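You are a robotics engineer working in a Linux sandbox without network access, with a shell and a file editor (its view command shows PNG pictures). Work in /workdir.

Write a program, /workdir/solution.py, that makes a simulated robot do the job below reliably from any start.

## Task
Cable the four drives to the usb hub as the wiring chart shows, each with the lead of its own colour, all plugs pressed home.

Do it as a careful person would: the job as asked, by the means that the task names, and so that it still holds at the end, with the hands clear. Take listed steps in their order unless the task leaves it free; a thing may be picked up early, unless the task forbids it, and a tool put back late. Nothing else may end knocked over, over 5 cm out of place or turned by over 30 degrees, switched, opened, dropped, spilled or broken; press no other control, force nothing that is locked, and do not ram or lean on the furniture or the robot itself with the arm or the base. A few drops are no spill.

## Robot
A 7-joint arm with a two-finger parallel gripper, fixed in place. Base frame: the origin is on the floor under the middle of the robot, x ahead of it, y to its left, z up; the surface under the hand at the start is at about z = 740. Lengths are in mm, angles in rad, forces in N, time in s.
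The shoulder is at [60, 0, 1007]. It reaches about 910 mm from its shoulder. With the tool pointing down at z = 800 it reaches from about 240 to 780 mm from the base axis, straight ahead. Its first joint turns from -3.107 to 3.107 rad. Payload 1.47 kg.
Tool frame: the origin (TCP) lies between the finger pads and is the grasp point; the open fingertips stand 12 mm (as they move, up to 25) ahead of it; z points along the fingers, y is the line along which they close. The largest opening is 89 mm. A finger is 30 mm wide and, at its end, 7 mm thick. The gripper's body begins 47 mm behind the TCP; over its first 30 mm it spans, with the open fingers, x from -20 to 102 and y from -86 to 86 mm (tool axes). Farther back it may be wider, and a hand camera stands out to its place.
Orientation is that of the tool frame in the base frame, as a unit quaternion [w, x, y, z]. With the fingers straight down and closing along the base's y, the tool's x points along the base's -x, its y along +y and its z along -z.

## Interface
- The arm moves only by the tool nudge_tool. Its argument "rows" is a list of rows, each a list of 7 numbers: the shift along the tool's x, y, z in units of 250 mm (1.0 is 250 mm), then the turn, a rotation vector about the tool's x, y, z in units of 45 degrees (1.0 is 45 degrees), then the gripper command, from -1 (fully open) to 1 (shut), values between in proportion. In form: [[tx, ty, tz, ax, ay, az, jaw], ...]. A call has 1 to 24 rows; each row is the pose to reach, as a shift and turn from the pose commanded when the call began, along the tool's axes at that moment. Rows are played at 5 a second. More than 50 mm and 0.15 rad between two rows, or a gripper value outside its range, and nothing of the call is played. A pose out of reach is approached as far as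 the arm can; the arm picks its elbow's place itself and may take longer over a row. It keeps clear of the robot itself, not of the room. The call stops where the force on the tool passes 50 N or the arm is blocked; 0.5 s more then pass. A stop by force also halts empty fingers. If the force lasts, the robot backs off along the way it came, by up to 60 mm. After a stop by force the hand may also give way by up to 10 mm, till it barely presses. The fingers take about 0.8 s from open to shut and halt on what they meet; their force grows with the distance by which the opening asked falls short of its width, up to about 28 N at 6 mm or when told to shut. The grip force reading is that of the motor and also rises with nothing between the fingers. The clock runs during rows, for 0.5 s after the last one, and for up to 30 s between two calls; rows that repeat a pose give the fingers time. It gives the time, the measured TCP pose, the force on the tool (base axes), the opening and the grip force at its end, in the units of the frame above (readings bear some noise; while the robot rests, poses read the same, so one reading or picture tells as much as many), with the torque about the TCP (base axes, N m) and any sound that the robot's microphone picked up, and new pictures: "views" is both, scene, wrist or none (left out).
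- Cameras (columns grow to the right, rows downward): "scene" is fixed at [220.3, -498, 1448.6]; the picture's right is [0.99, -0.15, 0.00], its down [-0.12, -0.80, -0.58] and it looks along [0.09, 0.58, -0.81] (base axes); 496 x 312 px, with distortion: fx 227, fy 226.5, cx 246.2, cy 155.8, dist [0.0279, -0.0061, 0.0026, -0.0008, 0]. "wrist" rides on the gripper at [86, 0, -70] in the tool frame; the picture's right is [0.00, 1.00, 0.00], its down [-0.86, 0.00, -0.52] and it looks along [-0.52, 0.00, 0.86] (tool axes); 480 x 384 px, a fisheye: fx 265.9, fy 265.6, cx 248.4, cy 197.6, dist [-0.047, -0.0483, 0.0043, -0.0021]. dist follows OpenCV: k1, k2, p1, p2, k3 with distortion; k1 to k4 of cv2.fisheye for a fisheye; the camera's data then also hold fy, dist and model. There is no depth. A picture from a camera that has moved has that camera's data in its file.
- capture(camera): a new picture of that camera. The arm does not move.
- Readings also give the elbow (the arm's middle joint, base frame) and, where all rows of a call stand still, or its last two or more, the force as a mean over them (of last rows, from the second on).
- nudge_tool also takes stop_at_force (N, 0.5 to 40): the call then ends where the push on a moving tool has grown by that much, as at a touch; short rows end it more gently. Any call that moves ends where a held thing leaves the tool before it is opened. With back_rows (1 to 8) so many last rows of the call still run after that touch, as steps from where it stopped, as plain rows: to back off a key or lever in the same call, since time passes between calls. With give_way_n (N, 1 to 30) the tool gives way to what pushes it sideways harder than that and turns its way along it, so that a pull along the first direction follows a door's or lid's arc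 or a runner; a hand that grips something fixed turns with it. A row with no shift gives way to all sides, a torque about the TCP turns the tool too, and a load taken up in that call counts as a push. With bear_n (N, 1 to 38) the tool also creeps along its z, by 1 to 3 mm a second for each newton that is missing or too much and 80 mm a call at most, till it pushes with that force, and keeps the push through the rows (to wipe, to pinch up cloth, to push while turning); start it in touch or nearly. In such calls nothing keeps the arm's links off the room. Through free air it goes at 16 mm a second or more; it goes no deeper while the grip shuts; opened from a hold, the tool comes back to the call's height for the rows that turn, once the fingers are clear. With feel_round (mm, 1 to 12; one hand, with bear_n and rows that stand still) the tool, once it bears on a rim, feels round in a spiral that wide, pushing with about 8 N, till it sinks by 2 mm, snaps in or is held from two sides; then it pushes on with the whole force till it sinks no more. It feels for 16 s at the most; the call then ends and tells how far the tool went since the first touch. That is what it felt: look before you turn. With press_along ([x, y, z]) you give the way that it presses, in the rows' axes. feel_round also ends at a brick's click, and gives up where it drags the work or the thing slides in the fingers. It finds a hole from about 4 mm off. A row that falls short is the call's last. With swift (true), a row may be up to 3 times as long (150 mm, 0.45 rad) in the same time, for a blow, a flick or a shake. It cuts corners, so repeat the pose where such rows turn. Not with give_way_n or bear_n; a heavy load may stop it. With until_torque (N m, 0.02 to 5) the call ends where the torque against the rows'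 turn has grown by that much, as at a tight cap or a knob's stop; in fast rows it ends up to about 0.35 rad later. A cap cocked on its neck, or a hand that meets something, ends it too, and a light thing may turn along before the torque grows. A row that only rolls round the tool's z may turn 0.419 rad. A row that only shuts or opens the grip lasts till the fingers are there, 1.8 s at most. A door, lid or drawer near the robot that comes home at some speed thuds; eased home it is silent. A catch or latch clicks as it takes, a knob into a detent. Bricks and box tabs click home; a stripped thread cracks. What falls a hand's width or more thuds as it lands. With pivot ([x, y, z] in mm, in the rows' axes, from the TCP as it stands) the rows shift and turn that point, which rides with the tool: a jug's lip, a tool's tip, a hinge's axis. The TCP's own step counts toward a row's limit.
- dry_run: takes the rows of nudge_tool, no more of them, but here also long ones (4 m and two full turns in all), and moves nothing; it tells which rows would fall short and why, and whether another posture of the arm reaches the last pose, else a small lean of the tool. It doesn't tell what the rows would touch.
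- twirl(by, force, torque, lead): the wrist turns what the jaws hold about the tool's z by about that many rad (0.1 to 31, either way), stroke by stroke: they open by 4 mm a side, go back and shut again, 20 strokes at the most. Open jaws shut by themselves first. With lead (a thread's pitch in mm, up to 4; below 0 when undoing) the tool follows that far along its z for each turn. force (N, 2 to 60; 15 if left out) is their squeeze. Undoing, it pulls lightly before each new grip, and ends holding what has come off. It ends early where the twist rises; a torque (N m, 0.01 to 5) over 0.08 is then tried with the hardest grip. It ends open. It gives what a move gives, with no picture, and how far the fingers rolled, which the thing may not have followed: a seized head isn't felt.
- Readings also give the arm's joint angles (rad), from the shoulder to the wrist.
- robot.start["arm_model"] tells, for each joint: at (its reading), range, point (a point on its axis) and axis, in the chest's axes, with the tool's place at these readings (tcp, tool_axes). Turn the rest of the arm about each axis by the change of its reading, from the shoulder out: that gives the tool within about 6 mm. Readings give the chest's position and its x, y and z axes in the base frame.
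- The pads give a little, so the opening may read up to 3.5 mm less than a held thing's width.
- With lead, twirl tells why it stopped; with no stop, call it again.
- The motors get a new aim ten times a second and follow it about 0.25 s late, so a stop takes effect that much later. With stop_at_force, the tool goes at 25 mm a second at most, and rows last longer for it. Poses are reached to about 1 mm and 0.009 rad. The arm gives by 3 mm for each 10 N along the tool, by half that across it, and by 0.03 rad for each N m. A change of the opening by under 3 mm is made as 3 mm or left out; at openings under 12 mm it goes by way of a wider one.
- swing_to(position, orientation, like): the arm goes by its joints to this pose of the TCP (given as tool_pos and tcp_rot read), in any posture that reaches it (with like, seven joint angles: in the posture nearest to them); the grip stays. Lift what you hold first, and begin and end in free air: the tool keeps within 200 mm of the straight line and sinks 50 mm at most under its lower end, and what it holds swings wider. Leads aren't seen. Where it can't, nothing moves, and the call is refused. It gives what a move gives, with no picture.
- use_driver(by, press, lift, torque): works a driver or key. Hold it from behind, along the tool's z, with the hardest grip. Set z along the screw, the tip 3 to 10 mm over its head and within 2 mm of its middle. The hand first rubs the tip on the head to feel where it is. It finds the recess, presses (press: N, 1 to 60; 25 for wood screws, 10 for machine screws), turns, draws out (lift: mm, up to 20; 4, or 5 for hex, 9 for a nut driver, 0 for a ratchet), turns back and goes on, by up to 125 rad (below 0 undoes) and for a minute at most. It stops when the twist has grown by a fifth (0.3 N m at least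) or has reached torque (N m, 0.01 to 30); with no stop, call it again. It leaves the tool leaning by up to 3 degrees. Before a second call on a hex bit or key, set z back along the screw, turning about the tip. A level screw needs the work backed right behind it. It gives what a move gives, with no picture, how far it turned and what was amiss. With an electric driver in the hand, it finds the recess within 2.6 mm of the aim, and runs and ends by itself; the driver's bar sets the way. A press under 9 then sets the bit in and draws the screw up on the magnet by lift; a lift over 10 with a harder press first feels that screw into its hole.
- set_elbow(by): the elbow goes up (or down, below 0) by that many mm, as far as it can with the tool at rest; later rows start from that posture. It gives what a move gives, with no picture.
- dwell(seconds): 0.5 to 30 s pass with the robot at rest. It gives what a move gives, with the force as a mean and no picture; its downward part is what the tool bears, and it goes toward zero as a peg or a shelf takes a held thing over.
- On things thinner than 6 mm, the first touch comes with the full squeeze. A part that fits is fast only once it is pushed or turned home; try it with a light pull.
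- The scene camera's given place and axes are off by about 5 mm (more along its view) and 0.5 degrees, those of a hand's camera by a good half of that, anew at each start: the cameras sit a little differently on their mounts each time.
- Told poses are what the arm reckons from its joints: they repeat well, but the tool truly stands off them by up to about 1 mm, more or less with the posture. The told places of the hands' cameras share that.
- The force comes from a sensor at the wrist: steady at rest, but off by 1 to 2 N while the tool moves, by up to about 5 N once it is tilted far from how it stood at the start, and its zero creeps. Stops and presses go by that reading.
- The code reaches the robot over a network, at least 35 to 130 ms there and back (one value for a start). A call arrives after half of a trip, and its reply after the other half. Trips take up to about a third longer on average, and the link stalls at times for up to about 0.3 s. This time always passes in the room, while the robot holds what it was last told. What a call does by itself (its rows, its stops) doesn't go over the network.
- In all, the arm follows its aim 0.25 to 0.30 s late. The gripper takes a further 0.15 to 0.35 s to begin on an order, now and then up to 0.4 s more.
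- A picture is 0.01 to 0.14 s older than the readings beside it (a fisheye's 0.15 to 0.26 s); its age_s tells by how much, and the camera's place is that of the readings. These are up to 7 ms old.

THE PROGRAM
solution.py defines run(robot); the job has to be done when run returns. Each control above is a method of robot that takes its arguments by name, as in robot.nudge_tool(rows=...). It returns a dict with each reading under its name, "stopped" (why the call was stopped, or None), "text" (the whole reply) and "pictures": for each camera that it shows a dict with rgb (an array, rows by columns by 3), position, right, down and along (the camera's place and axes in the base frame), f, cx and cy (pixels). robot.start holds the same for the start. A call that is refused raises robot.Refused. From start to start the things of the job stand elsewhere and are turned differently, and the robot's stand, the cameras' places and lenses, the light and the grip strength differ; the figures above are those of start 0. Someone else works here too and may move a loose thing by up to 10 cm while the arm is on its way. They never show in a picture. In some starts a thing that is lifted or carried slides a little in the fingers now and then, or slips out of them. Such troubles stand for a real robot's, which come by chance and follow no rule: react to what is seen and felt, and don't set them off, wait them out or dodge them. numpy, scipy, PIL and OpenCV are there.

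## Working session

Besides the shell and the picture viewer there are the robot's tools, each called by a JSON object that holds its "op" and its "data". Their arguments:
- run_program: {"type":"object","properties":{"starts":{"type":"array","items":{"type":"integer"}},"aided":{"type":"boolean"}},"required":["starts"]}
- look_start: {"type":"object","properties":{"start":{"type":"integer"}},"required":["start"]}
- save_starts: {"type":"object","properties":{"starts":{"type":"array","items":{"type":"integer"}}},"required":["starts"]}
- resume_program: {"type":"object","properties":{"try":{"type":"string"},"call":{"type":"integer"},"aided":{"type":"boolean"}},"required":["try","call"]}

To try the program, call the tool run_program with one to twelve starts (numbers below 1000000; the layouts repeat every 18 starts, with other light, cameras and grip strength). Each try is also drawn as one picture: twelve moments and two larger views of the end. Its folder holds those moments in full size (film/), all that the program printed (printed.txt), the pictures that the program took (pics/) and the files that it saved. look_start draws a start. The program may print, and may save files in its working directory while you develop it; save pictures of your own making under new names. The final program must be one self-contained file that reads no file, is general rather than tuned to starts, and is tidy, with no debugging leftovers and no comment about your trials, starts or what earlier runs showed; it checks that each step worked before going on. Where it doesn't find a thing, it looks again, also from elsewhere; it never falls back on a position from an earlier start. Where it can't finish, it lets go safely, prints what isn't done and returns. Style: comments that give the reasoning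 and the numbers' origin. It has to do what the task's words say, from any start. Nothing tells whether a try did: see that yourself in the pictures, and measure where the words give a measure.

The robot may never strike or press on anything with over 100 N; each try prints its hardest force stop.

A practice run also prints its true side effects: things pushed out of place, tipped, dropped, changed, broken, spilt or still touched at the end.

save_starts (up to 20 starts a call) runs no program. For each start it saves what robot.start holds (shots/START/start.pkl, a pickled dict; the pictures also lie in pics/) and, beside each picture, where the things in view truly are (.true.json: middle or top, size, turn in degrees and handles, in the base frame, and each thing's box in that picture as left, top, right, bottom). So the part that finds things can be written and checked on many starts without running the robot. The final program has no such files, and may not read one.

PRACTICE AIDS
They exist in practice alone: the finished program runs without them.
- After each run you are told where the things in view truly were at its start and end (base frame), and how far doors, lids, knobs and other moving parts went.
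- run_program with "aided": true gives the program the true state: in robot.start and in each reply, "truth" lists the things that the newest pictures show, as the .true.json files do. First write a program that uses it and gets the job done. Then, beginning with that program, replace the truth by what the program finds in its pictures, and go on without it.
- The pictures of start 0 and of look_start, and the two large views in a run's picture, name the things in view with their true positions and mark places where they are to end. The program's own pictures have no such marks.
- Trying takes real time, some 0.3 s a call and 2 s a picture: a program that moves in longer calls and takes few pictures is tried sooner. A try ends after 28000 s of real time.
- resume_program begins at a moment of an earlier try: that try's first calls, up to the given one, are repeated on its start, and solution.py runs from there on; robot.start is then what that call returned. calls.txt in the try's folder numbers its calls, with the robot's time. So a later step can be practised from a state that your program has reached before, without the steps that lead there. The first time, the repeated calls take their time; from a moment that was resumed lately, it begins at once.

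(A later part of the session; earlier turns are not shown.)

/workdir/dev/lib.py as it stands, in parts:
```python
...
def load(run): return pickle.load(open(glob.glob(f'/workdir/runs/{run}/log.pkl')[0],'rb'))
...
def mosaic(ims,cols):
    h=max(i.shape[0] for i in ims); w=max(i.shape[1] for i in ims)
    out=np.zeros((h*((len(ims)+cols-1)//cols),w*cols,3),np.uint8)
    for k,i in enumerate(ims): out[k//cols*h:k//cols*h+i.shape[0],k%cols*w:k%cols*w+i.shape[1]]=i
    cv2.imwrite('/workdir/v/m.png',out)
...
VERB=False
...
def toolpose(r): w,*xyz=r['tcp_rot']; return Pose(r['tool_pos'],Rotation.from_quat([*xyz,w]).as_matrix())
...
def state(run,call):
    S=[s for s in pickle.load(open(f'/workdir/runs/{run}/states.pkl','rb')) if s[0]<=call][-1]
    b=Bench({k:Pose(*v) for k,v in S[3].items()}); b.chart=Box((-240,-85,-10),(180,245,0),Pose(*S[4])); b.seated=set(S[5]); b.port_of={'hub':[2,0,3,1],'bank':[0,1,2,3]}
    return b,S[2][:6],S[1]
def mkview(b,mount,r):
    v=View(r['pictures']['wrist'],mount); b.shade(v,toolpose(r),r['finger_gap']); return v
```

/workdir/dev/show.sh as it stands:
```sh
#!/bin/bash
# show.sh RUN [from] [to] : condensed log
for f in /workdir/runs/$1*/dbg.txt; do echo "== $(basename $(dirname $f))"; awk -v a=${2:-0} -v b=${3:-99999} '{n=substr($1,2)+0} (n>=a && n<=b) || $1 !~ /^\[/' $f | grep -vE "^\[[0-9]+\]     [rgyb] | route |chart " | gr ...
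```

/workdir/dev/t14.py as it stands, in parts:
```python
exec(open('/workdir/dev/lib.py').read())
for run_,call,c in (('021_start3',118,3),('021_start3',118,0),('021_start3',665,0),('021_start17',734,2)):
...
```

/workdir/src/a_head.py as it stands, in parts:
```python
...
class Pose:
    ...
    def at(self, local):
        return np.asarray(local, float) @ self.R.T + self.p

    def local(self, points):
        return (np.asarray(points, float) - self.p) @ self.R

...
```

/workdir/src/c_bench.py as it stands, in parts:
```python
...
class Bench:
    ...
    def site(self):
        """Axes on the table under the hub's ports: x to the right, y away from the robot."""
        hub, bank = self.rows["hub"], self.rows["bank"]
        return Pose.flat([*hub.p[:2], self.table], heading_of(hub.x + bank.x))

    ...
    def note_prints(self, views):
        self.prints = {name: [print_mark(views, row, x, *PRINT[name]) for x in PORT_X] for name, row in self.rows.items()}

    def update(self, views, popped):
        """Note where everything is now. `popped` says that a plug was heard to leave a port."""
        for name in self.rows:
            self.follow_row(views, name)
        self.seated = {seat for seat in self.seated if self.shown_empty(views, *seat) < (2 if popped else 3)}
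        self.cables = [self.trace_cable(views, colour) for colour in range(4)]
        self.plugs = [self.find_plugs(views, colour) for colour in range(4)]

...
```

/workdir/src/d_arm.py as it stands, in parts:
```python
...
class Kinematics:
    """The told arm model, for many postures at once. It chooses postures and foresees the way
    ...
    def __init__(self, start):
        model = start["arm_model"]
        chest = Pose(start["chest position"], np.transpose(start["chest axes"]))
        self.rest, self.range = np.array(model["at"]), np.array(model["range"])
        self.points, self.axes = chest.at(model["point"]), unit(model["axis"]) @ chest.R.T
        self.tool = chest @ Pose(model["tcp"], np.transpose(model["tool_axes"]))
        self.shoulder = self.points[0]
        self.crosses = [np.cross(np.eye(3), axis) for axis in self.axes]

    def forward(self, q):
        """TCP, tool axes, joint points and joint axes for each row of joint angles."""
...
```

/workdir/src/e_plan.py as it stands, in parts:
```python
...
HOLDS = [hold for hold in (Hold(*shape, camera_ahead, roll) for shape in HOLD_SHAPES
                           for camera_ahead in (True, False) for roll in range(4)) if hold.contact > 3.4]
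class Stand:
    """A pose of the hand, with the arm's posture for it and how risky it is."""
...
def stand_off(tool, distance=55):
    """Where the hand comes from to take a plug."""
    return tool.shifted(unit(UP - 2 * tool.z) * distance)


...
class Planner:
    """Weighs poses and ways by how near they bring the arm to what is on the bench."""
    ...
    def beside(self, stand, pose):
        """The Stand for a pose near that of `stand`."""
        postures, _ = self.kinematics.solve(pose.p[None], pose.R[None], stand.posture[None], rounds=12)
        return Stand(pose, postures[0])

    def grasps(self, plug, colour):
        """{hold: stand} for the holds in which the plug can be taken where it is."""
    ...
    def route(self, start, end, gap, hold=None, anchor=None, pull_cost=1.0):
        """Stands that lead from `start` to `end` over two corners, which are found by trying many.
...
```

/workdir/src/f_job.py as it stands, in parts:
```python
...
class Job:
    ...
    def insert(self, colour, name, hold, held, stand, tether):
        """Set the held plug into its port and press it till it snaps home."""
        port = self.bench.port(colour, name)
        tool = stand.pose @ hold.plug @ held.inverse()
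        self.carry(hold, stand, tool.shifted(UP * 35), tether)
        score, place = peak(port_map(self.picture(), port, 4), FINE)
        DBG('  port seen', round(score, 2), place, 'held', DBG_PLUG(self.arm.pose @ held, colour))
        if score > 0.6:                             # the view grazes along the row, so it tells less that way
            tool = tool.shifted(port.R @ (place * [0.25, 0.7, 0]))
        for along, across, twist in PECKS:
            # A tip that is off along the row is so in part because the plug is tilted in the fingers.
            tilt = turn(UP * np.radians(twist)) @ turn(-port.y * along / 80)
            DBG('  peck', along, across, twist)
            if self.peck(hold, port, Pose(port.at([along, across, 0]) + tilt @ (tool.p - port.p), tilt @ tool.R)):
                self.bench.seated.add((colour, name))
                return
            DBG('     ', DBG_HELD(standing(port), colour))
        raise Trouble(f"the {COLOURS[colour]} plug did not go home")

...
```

```bash
cd /workdir && cat > dev/pk.py <<'E'
# pk.py glob minpecks : insertions with many pecks
import sys,glob,re
for f in sorted(glob.glob(f'/workdir/runs/{sys.argv[1]}*/dbg.txt')):
    for blk in re.split(r'(?m)^(?=\[\d+\] DO )',open(f).read())[1:]:
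        L=[re.sub(r'\s+',' ',l).replace('[ ','[') for l in blk.split('\n')]; n=sum(' peck ' in l for l in L)
        if n>=int(sys.argv[2]):
            w=L[0].split(); g=[l for l in L if 'gripped' in l][0].split('gripped')[1]; c=[l for l in L if 'close' in l][-1].split('] ')[-1]; p=[l for l in L if 'port seen' in l][0].split('seen')[1]
            tr=[l.split('true')[1] for l in L if re.match(r'\[\d+\] true',l)]; t=[l.split('touch ')[1] for l in L if ' touch ' in l]
            print(f.split('/')[-2][9:],w[0],w[2][0]+w[3][0],w[4],f'p{n}','|',c,'|',g,'|',p.replace(' dip90 roll0','').replace(' dip90 roll-0',''),'|',t[0].split(']')[0].split()[-1] if t else '',tr[0] if tr else '')
E
python3 dev/pk.py 022 3 | cut -c1-220; grep -n "force" runs/022_start5/trace.txt | grep -v "grown\|push" | cut -c1-250 | head -5;  grep -n "force" runs/022_start6/trace.txt | grep -v "grown\|push" | cut -c1-250 | head -3
```

```text
0 [175] yb N58/4a0 p3 | tdip0 dip-0 roll0 |  5.9 true[-0.6 0.9 0.1] tilt90 yaw0 |  0.88 [-0.1 0.6 0. ] held err[-0.3 -0.6 0.2] tdip89 | -1.1 [-8.6 0.7 -0.6] tilt0 yaw1
0 [475] rb N58/4a0 p3 | tdip0 dip-0 roll0 |  5.9 true[0.2 -0.4 0.5] tilt90 yaw-1 |  0.95 [0.1 1. 0. ] held err[-0. 0.3 -0.5] tdip90 | -0.7 [-6.6 1.9 -0.5] tilt1 yaw0
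1 [249] yh N38/20a0 p9 | tdip28 dip26 roll0 |  5.9 true[0.6 0.4 -1.1] tilt62 yaw1 |  0.82 [2.2 2. 0. ] held err[0.2 0.2 0.7] tdip88 | -1.2 [-6.3 1.9 0.7] tilt2 yaw1
1 [527] rb B50/7a3 p5 | tdip9 dip7 roll83 |  8.7 true[-1. -0.2 0.3] tilt81 yaw-3 |  0.91 [-0.1 1.3 0. ] held err[0.5 0.1 0.5] tdip88 | -1.6 [-7.3 0.6 0.6] tilt3 yaw-1
10 [418] rh N58/4a3 p9 | tdip75 dip72 roll18 |  5.6 true[0.5 0.5 2. ] tilt16 yaw19 |  0.85 [0.2 1.1 0. ] held err[-0.7 -0.5 -1.3] tdip86 | -0. [-6.5 0.6 -0.8] tilt2 yaw20
10 [1097] rh N58/4a1 p9 | tdip68 dip66 roll0 |  5.9 true[-0.2 0.7 -1.1] tilt22 yaw3 |  0.83 [1.8 -0.9 0. ] held err[0.1 -0.5 0.3] tdip88 | -0.1 [-5.5 -0.6 -1.5] tilt1 yaw3
11 [292] gh N0/4b0 p3 | tdip0 dip-0 roll0 |  5.9 true[2.4 0.6 1. ] tilt90 yaw-0 |  0.59 [-0.4 -2.2 0. ] held err[-1.6 0.3 -0.8] tdip88 | 1.5 [-4. 0.5 0.9] tilt4 yaw-3
11 [367] gb N68/8a0 p9 | tdip77 dip74 roll0 |  5.7 true[-0.3 -0.5 -0.9] tilt13 yaw18 |  0.48 [0.4 4. 0. ] held err[0.2 0.7 1.2] tdip87 | -0.4 [-7. 1.3 -0.2] tilt2 yaw19
16 [588] rh N38/20a0 p9 | tdip45 dip48 roll-0 |  5.9 true[-0.2 1.1 -1.1] tilt46 yaw32 |  0.26 [-4. -2.1 0. ] held err[0.9 -1.4 1.4] tdip86 | -1.3 [-7.5 0.6 0.6] tilt4 yaw40
4 [192] yb N45/4a0 p3 | tdip0 dip-0 roll0 |  6.1 true[0.5 1.3 0.9] tilt90 yaw1 |  0.45 [-0.4 -1. 0. ] held err[0.5 -1.1 -0.3] tdip88 | -0.5 [-7.8 1.1 -0.3] tilt1 yaw1
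5 [403] rh N58/4a0 p9 | tdip59 dip57 roll0 |  5.9 true[-0.1 0.3 -0.3] tilt31 yaw8 |  0.77 [-0.9 -0.3 0. ] held err[-0.4 -0.3 1. ] tdip88 | -0.6 [-5.6 2.5 0.3] tilt3 yaw11
5 [534] rh N52/4a0 p7 | tdip64 dip59 roll0 |  5.9 true[-1.3 3. -1. ] tilt25 yaw30 |  0.88 [0.2 0.1 0. ] held err[1.2 -0.7 2.1] tdip81 | -1.5 [-7.6 1.6 -1.4] tilt10 yaw25
5 [801] rh N58/4a2 p9 | tdip77 dip82 roll8 |  5.5 true[0.4 1.4 2.9] tilt11 yaw21 |  0.8 [0.2 -0.5 0. ] held err[-1.2 -0.7 -1.6] tdip87 | 0.7 [-5.6 0.1 -0.9] tilt5 yaw22
5 [936] rh N52/4a2 p3 | tdip80 dip84 roll6 |  5.9 true[0. 0.8 2.1] tilt9 yaw3 |  0.8 [0.1 0.2 0. ] held err[-0.1 -1. -2.4] tdip85 | 0.2 [-5.6 0.6 -1.5] tilt6 yaw3
6 [281] yh N38/20a0 p9 | tdip43 dip41 roll0 |  5.5 true[-0.3 1. 0.1] tilt47 yaw-17 |  0.9 [-1.4 -0.1 0. ] held err[0.7 -0.4 -0.1] tdip88 | -1.2 [-6.4 0.2 -0.9] tilt1 yaw-23
6 [407] yh N60/24a0 p9 | tdip63 dip62 roll0 |  6.1 true[0.8 0.1 -0.6] tilt27 yaw-0 |  0.93 [-1.1 0.5 0. ] held err[-1.4 1.8 2.8] tdip85 | 0.6 [-5.4 3.7 1.4] tilt5 yaw73
6 [727] gh N0/4b0 p9 | tdip18 dip12 roll-0 |  6.1 true[0.4 -0.4 0.7] tilt72 yaw-1 |  0.57 [2.2 0.9 0. ] held err[-0.2 -0.1 -1.3] tdip84 | -0. [-8.4 -0.1 0.9] tilt3 yaw-6
7 [817] gb N58/4a0 p9 | tdip76 dip75 roll-0 |  5.8 true[-0.1 -0.2 -1.8] tilt13 yaw17 |  0.15 [-3.3 -0.5 0. ] held err[0.4 -0.4 0.9] tdip89 | -1.3 [-6.5 -0.2 -0.5] tilt0 yaw19
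7 [948] gb N68/8a2 p9 | tdip79 dip79 roll0 |  6.1 true[1. 2. 4.1] tilt12 yaw3 |  0.19 [4. 4. 0.] held err[-0.4 -1.5 -3.4] tdip86 | 0.6 [-4.5 2.7 2.4] tilt0 yaw2
9 [176] yb N52/4a0 p3 | tdip0 dip-0 roll0 |  6.0 true[0. 0.8 0.4] tilt90 yaw0 |  0.67 [0.8 -0.1 0. ] held err[0.1 -0.7 -0.4] tdip87 | -0.9 [-6.4 0.8 -0.2] tilt1 yaw3
9 [253] yh N22/15a0 p9 | tdip31 dip28 roll0 |  6.0 true[0.1 0.6 -1. ] tilt59 yaw1 |  0.7 [-0.7 0.6 0. ] held err[0.1 0.1 1.6] tdip87 | -2.3 [-6.4 -0.3 -0.1] tilt2 yaw10
9 [549] rb N0/4b0 p5 | tdip0 dip-0 roll0 |  6.0 true[1. 0. 0.4] tilt90 yaw-0 |  0.73 [4. 0.2 0. ] held err[-0.6 0.2 -0.3] tdip90 | -0.4 [-6.4 0.1 1. ] tilt0 yaw0
22:31 nudge t=39.1 p=[250.8, 332.9, 813.2] F=[-0.1, -0.2, 0.8] T=[0.01, -0.02, 0.0] gap=15.5 q=[1.1, -0.0, -0.0, 2.6, 0.0, 0.6, -0.1]  stopped in row 12: the force on the tool changed by as much as was ask
53:78 nudge t=98.9 p=[589.2, 332.8, 765.6] F=[0.0, -0.4, 0.8] T=[0.02, -0.02, 0.06] gap=28.1 q=[0.6, 0.8, 0.0, 2.2, 0.0, -0.9, -0.0]  stopped in row 6: the force on the tool changed by as much as was aske
72:100 nudge t=125.5 p=[376.2, 387.8, 882.6] F=[0.0, -0.3, 0.8] T=[0.12, -0.04, 0.05] gap=5.9 q=[1.2, 0.3, -0.1, 1.9, -0.6, 1.1, -1.0]  stopped in row 11: the force on the tool changed by as much as was ask
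142:194 nudge t=262.5 p=[234.6, 370.5, 839.8] F=[-0.2, -0.9, 0.5] T=[0.11, 0.04, 0.14] gap=5.9 q=[1.8, 1.0, -0.2, 1.6, -0.7, 2.0, 2.6]  stopped in row 8: the force on the tool changed by as much as was aske
175:236 nudge t=328.4 p=[252.0, 602.9, 768.3] F=[0.6, -0.4, 0.0] T=[0.07, -0.02, 0.1] gap=28.5 q=[1.5, 0.7, -0.2, 1.9, -1.9, 0.2, 2.3]  stopped in row 4: the force on the tool changed by as much as was aske
22:31 nudge t=39.5 p=[254.6, 402.3, 813.4] F=[-0.2, 0.0, 0.1] T=[0.01, -0.03, 0.01] gap=16.0 q=[1.1, 0.2, 0.1, 2.3, -0.0, 0.7, 0.9]  stopped in row 12: the force on the tool changed by as much as was ask
48:73 nudge t=90.5 p=[556.5, 448.1, 765.9] F=[0.4, -0.5, 0.6] T=[0.03, 0.03, 0.08] gap=27.9 q=[0.3, 1.0, 0.4, 2.0, -0.4, -0.7, -0.2]  stopped in row 6: the force on the tool changed by as much as was aske
67:95 nudge t=114.4 p=[374.4, 453.7, 881.7] F=[0.2, 0.6, 0.3] T=[-0.05, -0.02, -0.01] gap=6.1 q=[1.2, 0.5, -0.1, 1.7, -0.5, 1.2, -1.0]  stopped in row 9: the force on the tool changed by as much as was aske
```

```bash
cd /workdir && for s in 5 6; do grep -E "stopped|blocked" runs/022_start$s/trace.txt | grep -v "changed by as much" | cut -c1-250 | head -4; done; W=140 dev/show.sh 022_start5 610 624 | tail -8;  W=140 dev/show.sh 022_start0 200 232 | head -16
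```

```text
616 nudge t=842.1 p=[293.5, 304.9, 816.4] F=[-1.2, 0.1, 0.4] T=[0.03, -0.06, 0.0] gap=0.0 q=[0.5, 0.1, 0.1, 2.4, 0.8, 1.0, 0.7]  stopped in row 4: the force on the tool passed its limit at 231 N (the
980 nudge t=1352.1 p=[298.8, 302.1, 826.9] F=[1.2, 0.4, -0.5] T=[0.0, 0.15, 0.14] gap=0.0 q=[0.5, 0.0, 0.1, 2.5, 0.9, 0.9, 0.8]  stopped in row 4: the force on the tool passed its limit at 90 N (the 
1058 nudge t=1467.8 p=[310.0, 537.3, 877.9] F=[-0.1, -0.4, 0.7] T=[-0.08, -0.01, 0.02] gap=6.1 q=[1.0, 0.9, 0.1, 1.0, 0.0, 1.6, 0.3] snap stopped in row 4: the force on the tool passed its limit at 50 N (the 
== 022_start5
[611] 22 sink 1.8 [3.9 1.6 21.9] 5.9 False
[614] 32 sink 5.2 [10. 7.9 31.5] 6.7 False
[616] 42 sink 22.2 [-1.5 -1.1 0.8] 0.0 False
[619] true[3.4 12. -14.9] tilt39 yaw-24
[619] peck 0 0 -9
[623] TROUBLE the fingers are 0 mm apart, not 6 mm as on a plug 
== 022_start0
[203] port seen 0.88 [-0.1 0.6 0. ] held err[-0.3 -0.6 0.2] tdip89 dip90 roll-0
[203] peck 0 0 0
[206] touch [-0.3 0.6 -1.1] free [-0.5 0.8 0. ]
[208] 12 sink 0.4 [0.8 -2.2 12.2] 5.9 False
[211] true[-8.6 0.7 -0.6] tilt0 yaw1
[211] peck 2.5 0 0
[216] touch [0. 0. -0.9] free [-0.5 0.3 -0.2]
[218] 12 sink -0.2 [-0.3 -2.5 12.6] 5.9 False
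[221] true[-6.6 1.5 1.5] tilt2 yaw1
[221] peck -2.5 0 0
[224] touch [0.2 -0.1 -1.4] free [-0.4 0.3 -0.4]
[227] 12 sink 3.5 [0.5 -2.4 10.8] 5.9 False
[228] 22 sink 8.2 [1.4 -2.5 11.8] 5.9 True
[228] 32 sink 8.2 [1.4 -2.5 11.8] 5.9 True
[228] 42 sink 8.2 [1.4 -2.5 11.8] 5.9 True
```

```bash
cd /workdir && f(){ awk -v a=$2 -v b=$3 '{n=substr($1,2)+0} (n>=a && n<=b)' runs/$1/dbg.txt | grep -E "DO|staging|^\[[0-9]+\]     [$4] |gripped" | sed -E 's/array//g; s/ +/ /g; s/\[ /[/g; s/err\[[^]]*\]//g' | cut -c1-130; }; f 022_start16 525 923 r; echo; f 022_start4 609 778 r; echo; f 022_start9 648 794 r
```

```text
[525] r [96. 187. 20.] h27  tdip68 dip59 roll0
[525] staging rh 4.8 (B50/4a0, ([-251. , 0.9, 4.5]), ([-0.5, -0.9, 0. ]))
[525] DO red hub B50/4a0 stage way 0
[557] r [94. 186. 19.] h28  tdip66 dip54 roll0
[557] DO red Fetch - fetch way 0
[588] r [-221. 132. 18.] h-156  tdip50 dip48 roll-0
[588] DO red hub N38/20a0 direct way -1
[606] gripped 5.9 true[-0.2 1.1 -1.1] tilt46 yaw32
[711] r [-205. 112. 10.] h142  tdip21 dip20 roll-0
[711] staging rh 5.5 (B0/4a0, ([-262. , 180. , 4.5]), ([-1., 0., 0.]))
[711] DO red hub B0/4a0 stage way 0
[728] gripped 17.1 true[4. 0.2 1.3] tilt69 yaw-4
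[754] r [-186. 113. 8.] h132  tdip18 dip16 roll-0
[754] staging rh 5.3 (B0/4a0, ([-256.9, 45.9, 4.5]), ([-0.8, -0.6, 0. ]))
[754] DO red hub B0/4a0 stage way 0
[770] gripped 16.1 true[2.8 0.1 0.3] tilt72 yaw-0
[794] r [-223. 44. 7.] h-173  tdip10 dip12 roll0
[794] staging rh 6.9 (B0/4a0, ([-256.9, 214.1, 4.5]), ([-0.8, 0.6, 0. ]))
[794] DO red hub B0/4a0 stage way 0
[811] gripped 17.5 true[3.1 0.5 1.5] tilt80 yaw-4
[834] r [-223. 44. 7.] h-174  tdip10 dip13 roll0
[834] staging rh 5.6 (B15/4a0, ([-260.7, 112.5, 4.5]), ([-0.9, -0.3, -0. ]))
[834] DO red hub B15/4a0 stage way 0
[852] gripped 16.8 true[1.2 0.9 0.5] tilt80 yaw-0
[880] r [-238. 122. 4.] h159  tdip8 dip-0 roll0
[880] staging rh 6.1 (B15/4a0, ([-256.9, 45.9, 4.5]), ([-0.8, -0.6, -0. ]))
[880] DO red hub B15/4a0 stage way 0
[897] gripped 16.4 true[1.3 0.3 2.4] tilt83 yaw1
[923] r [-239. 65. 7.] h178  tdip9 dip12 roll0
[923] staging rh 6.4 (B15/4a0, ([-231. , 0.9, 4.5]), ([-0.5, -0.9, -0. ]))
[923] DO red hub N22/15b0 direct way -1

[609] r [86. 156. 22.] h-53  tdip63 dip64 roll26 | [-6. 128. 161.] h17  tdip90 dip14 roll75
[609] DO red Fetch - fetch way 0
[641] r [-190. 97. 13.] h-135  tdip36 dip32 roll-0
[641] DO red hub N48/8a0 direct way -1
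[662] gripped 2.9 true[1.3 1.1 -3.2] tilt72 yaw3
[686] r [-149. 120. 11.] h-140  tdip29 dip24 roll-0
[686] staging rh 4.5 (B0/4a0, ([-251. , 0.9, 4.5]), ([-0.5, -0.9, 0. ]))
[686] DO red hub B0/4a0 stage way 0
[701] gripped 16.0 true[5.7 -1.1 3.3] tilt61 yaw0
[730] r [-202. 61. 8.] h-139  tdip18 dip14 roll-0
[730] staging rh 5.2 (B0/4b0, ([-251. , 0.9, 4.5]), ([-0.5, -0.9, 0. ]))
[730] DO red hub B0/4b0 stage way 0
[749] gripped 16.0 true[1. -1.2 1. ] tilt72 yaw-0
[778] r [-220. 41. 8.] h-143  tdip18 dip15 roll-0
[778] DO red hub N45/4a0 direct way -1

[648] r [110. 109. 23.] h-28  tdip82 dip80 roll10
[648] staging rh 4.3 (B30/7b3, ([-231. , -19.1, 8. ]), ([-0.5, -0.9, -0. ]))
[648] DO red hub B30/7b3 stage way -1
[668] gripped 9.2 true[-1.5 0.7 0.6] tilt9 yaw1
[700] r [-227. 1. 11.] h-137  tdip15 dip14 roll76
[700] staging rh 3.8 (B0/7b3, ([-256.9, 45.9, 8. ]), ([-0.8, -0.6, 0. ]))
[700] DO red hub B0/7b3 stage way -1
[717] gripped 8.7 true[1.1 -0.1 -0.2] tilt75 yaw0
[745] r [-242. 56. 10.] h-156  tdip11 dip10 roll80
[745] staging rh 4.4 (B0/7b3, ([-256.9, 5.9, 8. ]), ([-0.8, -0.6, -0. ]))
[745] DO red hub B0/7b3 stage way -1
[766] gripped 9.2 true[1.5 -0.3 -0.4] tilt79 yaw-1
[794] r [-241. 18. 11.] h-145  tdip15 dip14 roll76
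[794] staging rh 4.7 (B0/7b3, ([-260.7, 132.5, 8. ]), ([-0.9, -0.3, 0. ]))
[794] DO red hub N58/8a3 direct way -1
```

```bash
cd /workdir && export OMP_NUM_THREADS=1 && cat > dev/sv.py <<'E'
# sv.py cols scale RUN:call:side ... : the survey picture nearest to the given side (l, r, L, R = far, c)
exec(open('/workdir/dev/lib.py').read())
ims=[]; cache={}
for spec in sys.argv[3:]:
    run,call,sides=spec.split(':'); run=run if 'start' in run else run.replace('_','_start')
    L=cache.setdefault(run,None) or load(run); cache[run]=L; b,mount,k=state(run,int(call))
    for s in sides:
        w=b.site.at({'l':(-220,0,300),'r':(220,0,300),'L':(-160,190,300),'R':(160,190,300),'c':(0,-20,380),'C':(0,150,380)}[s])
        n,r=min(L[k-6:k],key=lambda e:np.linalg.norm(e[1]['pictures']['wrist']['position']-w))
        im=cv2.resize(np.ascontiguousarray(r['pictures']['wrist']['rgb'][:300,20:470,::-1]),None,fx=float(sys.argv[2]),fy=float(sys.argv[2]),interpolation=cv2.INTER_CUBIC)
        cv2.putText(im,run[9:]+':'+call,(5,20),0,0.6,(0,0,255),2); ims.append(im)
mosaic(ims,int(sys.argv[1]))
E
python3 dev/sv.py 3 1 022_16:711:l 022_16:754:l 022_16:794:l 022_4:730:l 022_9:700:r 022_1:727:L
```

```text
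(no output)
```

View /workdir/v/m.png

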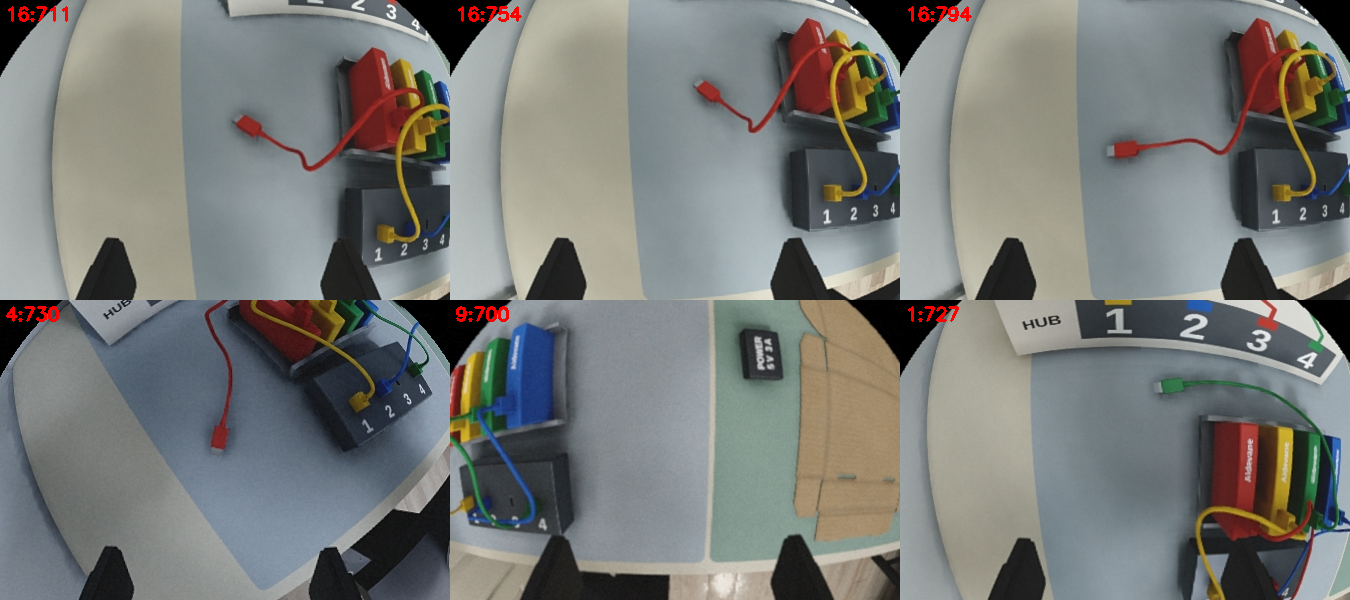

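```bash
cd /workdir && cat > dev/push.py <<'E'
import sys,glob,re,numpy as np
np.set_printoptions(precision=1,suppress=True,linewidth=200)
good=[];bad=[]
for f in sorted(glob.glob(f'/workdir/runs/{sys.argv[1]}*/dbg.txt')):
    T={}
    for l in open(f.replace('dbg','trace')):
        m=re.match(r'(\d+) \w+ t=\S+ p=\[(.*?)\] F=\[(.*?)\] T=\[(.*?)\] gap=(\S+)',l); T[int(m[1])]=(np.array(eval(m[2])),np.array(eval(m[3])),float(m[5]),' snap' in l)
    txt=open(f).read().split('\n'); snaps=[]
    for i,l in enumerate(txt):
        m=re.match(r'\[(\d+)\]\s+touch \[(.*?)\] free \[(.*?)\]',l)
        if not m: continue
        a=int(m[1]); h=float(m[2].split()[2]); free=np.array(m[3].split(),float); j=i+1
        while 'sink' in txt[j+1]: j+=1
        if 'sink' not in txt[j]: continue
        b=int(txt[j].split(']')[0][1:]); seq=[(round(T[a][0][2]-T[k][0][2],1),round((T[k][1]-free)[2]),round(np.hypot(*(T[k][1]-free)[:2])),round(T[k][2]-T[a][2],1)) for k in range(a+1,b+1) if k in T]
        seq=[tuple(map(float,s)) for s in seq]
        if T[b][3]: good.append((h,seq)); snaps.append(int(max([s[1] for s in seq[:-1]],default=0)))
        else: bad.append((f.split('/')[-2][9:],a,h,seq))
    print(f.split('/')[-2],snaps)
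P=[0,5,25,50,75,95,100]
print('good n',len(good),'touch',np.percentile([g[0] for g in good],P))
for lo,hi in ((9,15),(15,24),(24,50)):
    S=np.array([(s[0],s[0]-h,s[2],s[3]) for h,q in good for s in q[:-1] if lo<=s[1]<hi]); print(lo,len(S),'sink',np.percentile(S[:,0],P),'depth',np.percentile(S[:,1],P),'lat',np.percentile(S[:,2],P[3:]),'gap',np.percentile(S[:,3],P[3:]))
    S=np.array([(s[0],s[0]-h,s[2],s[3]) for _,_,h,q in bad for s in q if lo<=s[1]<hi]); print(' bad',len(S),'sink',np.percentile(S[:,0],P),'depth',np.percentile(S[:,1],P),'lat',np.percentile(S[:,2],P[3:]),'gap',np.percentile(S[:,3],P[3:]))
print('final',np.percentile([q[-1][1] for h,q in good if q],P),np.percentile([q[-1][0]-h for h,q in good if q],P))
for r,a,h,q in bad:
    if max(s[1] for s in q)>26: print(r,a,h,str([s for s in q if s[1]>10][::2]).replace('.0','').replace(' ',''))
E
python3 dev/push.py 022 | cut -c1-200 | head -50
```

```text
022_start0 [21, 12, 11, 12, 13, 39]
022_start1 [11, 25, 22, 28, 22, 16, 22]
022_start10 [20, 23, 17, 22, 22, 20, 19, 16]
022_start11 [26, 18, 11, 12, 12, 12, 15]
022_start16 [29, 12, 22, 11, 26, 22, 18, 19]
022_start4 [21, 13, 22, 12, 22, 23, 13, 34]
022_start5 [12, 24, 14, 20, 13, 11]
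022_start6 [11, 18, 16, 27, 19, 22, 25]
022_start7 [12, 21, 23, 22, 24, 25, 13]
022_start9 [12, 20, 23, 12, 14, 18, 10, 27]
good n 72 touch [-2.6 -2.1 -1.4 -1.  -0.4  0.8  3.5]
9 105 sink [0.1 1.5 2.  2.8 3.5 5.7 6.9] depth [1.  1.5 2.7 3.5 4.8 5.8 8.5] lat [1. 2. 3. 5.] gap [0.  0.  0.  0.4]
 bad 183 sink [-0.2  0.   0.1  0.2  0.4  1.1 17.8] depth [-1.  -0.3  0.7  1.2  1.8  3.3 18.8] lat [2.  3.  4.9 8. ] gap [0.  0.  0.4 0.6]
15 85 sink [1.4 2.  3.5 4.4 5.1 5.9 9.8] depth [1.6 2.6 4.2 5.1 5.7 6.5 9.1] lat [1. 2. 4. 5.] gap [0.  0.  0.  0.4]
 bad 44 sink [ 0.1  0.1  0.4  1.5  2.1  4.8 11.4] depth [ 0.   0.4  1.1  2.5  4.3  5.4 13.3] lat [ 4.   6.   6.9 10. ] gap [0.  0.4 0.6 0.6]
24 16 sink [ 2.2  4.2  5.   6.2  7.8  9.4 10.5] depth [3.2 4.6 5.8 6.6 7.2 7.8 7.9] lat [2.5 4.  4.2 5. ] gap [0.  0.1 0.5 0.6]
 bad 48 sink [ 0.2  0.4  1.2  3.2  5.2 10.9 12. ] depth [ 0.9  2.8  4.3  4.9  5.3 12.5 13.9] lat [ 7.   8.2 13.  17. ] gap [0.1 0.4 1.1 1.5]
final [ 0.   9.6 12.  16.5 22.  26.9 37. ] [ 7.   8.2  9.4 10.1 10.8 11.6 12.4]
10 934 0.4 [(3,13,1,-0.6),(4.7,21,2,-1.6),(5.2,34,3,-1.6)]
5 430 -0.6 [(1.2,11,3,0),(1.9,23,4,0.4)]
5 607 -2.6 [(0.8,13,1,0.4),(1.8,22,4,0.4),(4.6,30,11,1.2),(7.8,35,17,1.5)]
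5 972 -0.5 [(1.3,12,1,0),(1.9,21,5,0),(4.1,31,12,0.4)]
6 569 -1.1 [(1.3,11,3,0),(1.7,22,4,0),(8.7,23,3,0.4),(9.6,41,8,0.4)]
6 751 -0.0 [(1.2,16,3,0),(4.8,22,3,0.6),(5.3,40,5,0.6)]
6 775 -2.1 [(2.5,14,2,0),(2.7,34,6,0.6)]
6 827 -2.0 [(2,16,5,0.6),(2.5,35,7,0.6)]
7 986 1.4 [(2,15,4,0),(2.3,30,5,0),(4.3,31,6,0),(5.3,42,8,0)]
7 1001 -3.0 [(0.3,14,4,0),(0.4,31,7,0),(1.2,42,8,0.3)]
7 1014 -2.3 [(1.7,14,3,0),(1.8,29,7,0)]
7 1025 -4.1 [(0,14,5,0),(0.6,30,7,0.3),(0.9,38,8,0.3)]
7 1040 -4.5 [(0.4,15,6,0),(0.6,28,6,0),(0.9,43,9,0.3)]
7 1054 -1.6 [(3.3,13,4,0),(3.3,22,7,0),(3.6,30,6,0),(3.7,43,10,0)]
7 1070 -1.9 [(11.4,16,6,0),(11.7,32,10,0)]
7 1085 -4.2 [(0.3,14,5,0),(0.2,31,8,0),(0.4,43,11,0)]
```

```bash
cd /workdir && export OMP_NUM_THREADS=1 && awk '{n=substr($1,2)+0} (n>=424 && n<=437) || (n>=591 && n<=599)' runs/022_start7/dbg.txt | sed -E 's/array//g; s/ +/ /g; s/\[ /[/g' | cut -c1-170; python3 dev/sv.py 3 1 022_7:71:l 022_7:424:lL 022_7:591:l 022_7:621:l 022_10:418:c
```

```text
[424] SURVEY t 596.5 hub [378.7 47.6 788.5] -92.6 bank [511.2 36. 830.5] ['bb', 'bh', 'rb', 'rh', 'yb', 'yh']
[424] g [-113. 197. 4.] h100 err[-0.1 -0.7 1. ] tdip0 dip-0 roll0 | [-55. -99. 4.] h-65 err[-0.6 1. 1. ] tdip0 dip-0 roll0
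[424] choices 7.1 gb-119 None; 17.4 gh-119 None; 20.1 gh-119 B15/4b0; 25.0 gFNone None;
[424] staging gb 7.5 (B15/4b0, ([-243.8, -61.7, 4.5]), ([-0.2, -1. , -0. ]))
[424] DO green bank B15/4b0 stage way 0
[428] close 0.85 err[-0.5 0.3 1. ] tdip0 dip-0 roll0
[430] close 0.86 err[-0.8 0.4 1. ] tdip0 dip-0 roll0
[432] close 0.94 err[-1.7 0.4 1. ] tdip0 dip-0 roll0
[434] touched [-0.1 -0.1 -0.8]
[437] close 0.0 err[-14.7 4.8 0.8] tdip0 dip-0 roll0
[437] TROUBLE the green plug was not where it had been seen 
[591] SURVEY t 864.6 hub [378.9 47.8 788.5] -92.7 bank [511.4 36. 830.5] ['bb', 'bh', 'rb', 'rh', 'yb', 'yh']
[591] g [-55. -99. 4.] h-65 err[-1. 0.8 1. ] tdip0 dip-0 roll0 | [-113. 197. 4.] h100 err[0.2 -0.5 1. ] tdip0 dip-0 roll0
[591] choices 12.8 gb-119 None; 16.8 gh-119 N0/4b0; 18.6 gh-119 None; 28.0 gFNone None;
[591] staging gb 13.5 (B15/4b0, ([-243.8, -61.7, 4.5]), ([-0.2, -1. , -0. ]))
[591] DO green hub N0/4b0 direct way 1
[592] route [[290.0, 136.0, 226.0], [-113.0, -31.0, 140.0]] [5 20] 21 [1482.]
[598] PULL [11.5 -13.1 -2.9]
[599] TROUBLE something held the hand back 
```

View /workdir/v/m.png

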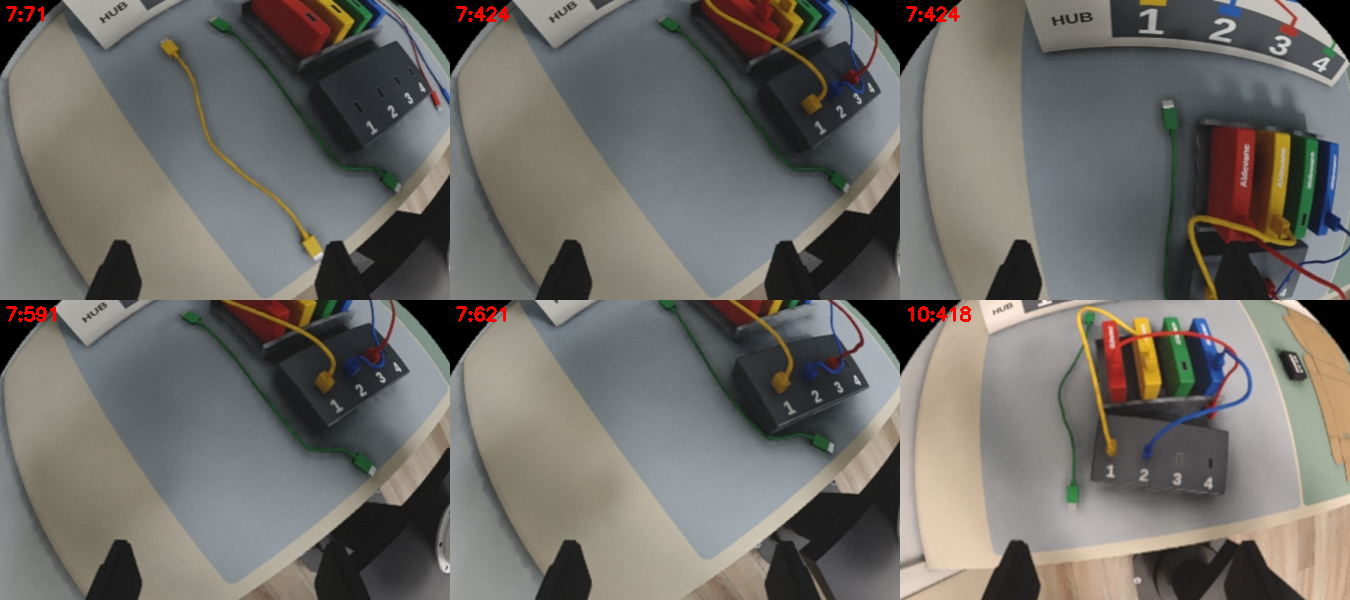

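```bash
cd /workdir && export OMP_NUM_THREADS=1 && awk '$1>=588 && $1<=600' runs/022_start7/trace.txt | cut -c1-150; cat > dev/rt2.py <<'E'
exec(open('/workdir/dev/lib.py').read())
run_,call,c,hn=sys.argv[1],int(sys.argv[2]),int(sys.argv[3]),sys.argv[4]
L=load(run_); b,mount,k=state(run_,call); V=[mkview(b,mount,r) for n,r in L[k-6:k]]; b.note_prints(V); b.update(V,False)
K=Kinematics(pickle.load(open(f'runs/{run_}/start.pkl','rb'))); P=Planner(K,b); r=L[k-1][1]
hold=[h for h in HOLDS if h.name==hn][0]
g=[P.grasps(p,c).get(hold) for p in b.plugs[c]]; g=[x for x in g if x][0]; VERB=True
here=Stand(toolpose(r),np.array(r['joint angles'])); end=P.beside(g,stand_off(g.pose)); print(b.site.local(here.pose.p),here.posture,end.posture,g.cost)
print(np.linalg.norm(K.forward(end.posture[None])[2][0,5]-K.shoulder))
for i in range(4): t=time.time(); P.route(here,end,18); print(time.time()-t)
E
python3 dev/rt2.py 022_start7 591 2 N0/4b0
```

```text
589 swing t=862.1 p=[453.1, -153.6, 944.6] F=[0.3, 0.0, 0.2] T=[-0.01, 0.07, 0.01] gap=88.6 q=[-0.4, -0.3, -0.1, 2.5, 0.3, 0.8, -0.9]  
590 swing t=864.6 p=[373.3, -191.9, 937.8] F=[-0.2, 0.1, 0.4] T=[-0.03, 0.02, -0.01] gap=88.6 q=[-0.6, -0.4, -0.2, 2.6, 0.5, 0.8, -1.7]  
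592 nudge t=875.1 p=[373.3, -191.8, 937.8] F=[-0.1, 0.1, 0.4] T=[-0.03, 0.02, -0.01] gap=28.4 q=[-0.6, -0.4, -0.2, 2.6, 0.5, 0.8, -1.7]  
593 swing t=877.3 p=[435.3, -219.8, 952.6] F=[0.0, 0.0, 0.5] T=[-0.03, 0.03, 0.0] gap=28.4 q=[-0.5, -0.2, -0.2, 2.3, 0.5, 0.9, -1.5]  
594 swing t=878.5 p=[497.6, -248.1, 966.9] F=[-0.2, -0.1, 0.6] T=[-0.03, -0.01, -0.02] gap=28.4 q=[-0.5, 0.1, -0.2, 2.0, 0.4, 1.1, -1.4]  
595 swing t=879.7 p=[459.4, -145.1, 945.0] F=[-0.1, -0.2, 0.0] T=[0.03, -0.01, 0.0] gap=28.4 q=[-0.4, -0.1, -0.1, 2.3, 0.3, 1.0, -1.1]  
596 swing t=881.1 p=[422.4, -42.6, 923.8] F=[0.0, -0.3, 0.2] T=[0.03, 0.02, 0.0] gap=28.4 q=[-0.1, -0.3, -0.1, 2.5, 0.2, 1.0, -0.7]  
597 swing t=882.6 p=[385.0, 60.1, 902.2] F=[0.2, -0.5, 0.3] T=[0.03, 0.01, 0.0] gap=28.4 q=[0.2, -0.4, -0.1, 2.6, 0.1, 0.9, -0.3]  
598 swing t=883.9 p=[350.8, 157.9, 878.8] F=[11.5, -13.1, -2.9] T=[-0.01, 0.04, -0.24] gap=25.9 q=[0.5, -0.3, 0.0, 2.7, 0.0, 0.8, 0.1]  
599 nudge t=885.8 p=[384.6, 60.1, 902.2] F=[-0.1, 0.2, 0.6] T=[-0.04, 0.0, 0.0] gap=28.4 q=[0.4, -0.4, -0.2, 2.6, 0.0, 0.9, -0.3]  
[239.4   9.3 197.3] [-0.6 -0.4 -0.2  2.6  0.5  0.8 -1.7] [ 0.5 -0.4 -0.   2.9  0.   0.6  0.1] 3.3858833714771457
205.0851211498313
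  route [[241.0, -18.0, 286.0], [-110.0, -12.0, 116.0]] [ 1 20] 18 [1308.]
0.21122527122497559
  route [[241.0, 25.0, 209.0], [-125.0, 10.0, 176.0]] [ 3 16] 22 [1615.]
0.21735811233520508
  route [[242.0, 85.0, 348.0], [-144.0, 18.0, 152.0]] [ 0 20] 20 [1577.]
0.21157073974609375
  route [[201.0, -9.0, 298.0], [-106.0, -33.0, 117.0]] [ 2 20] 21 [1265.]
0.22343158721923828
```

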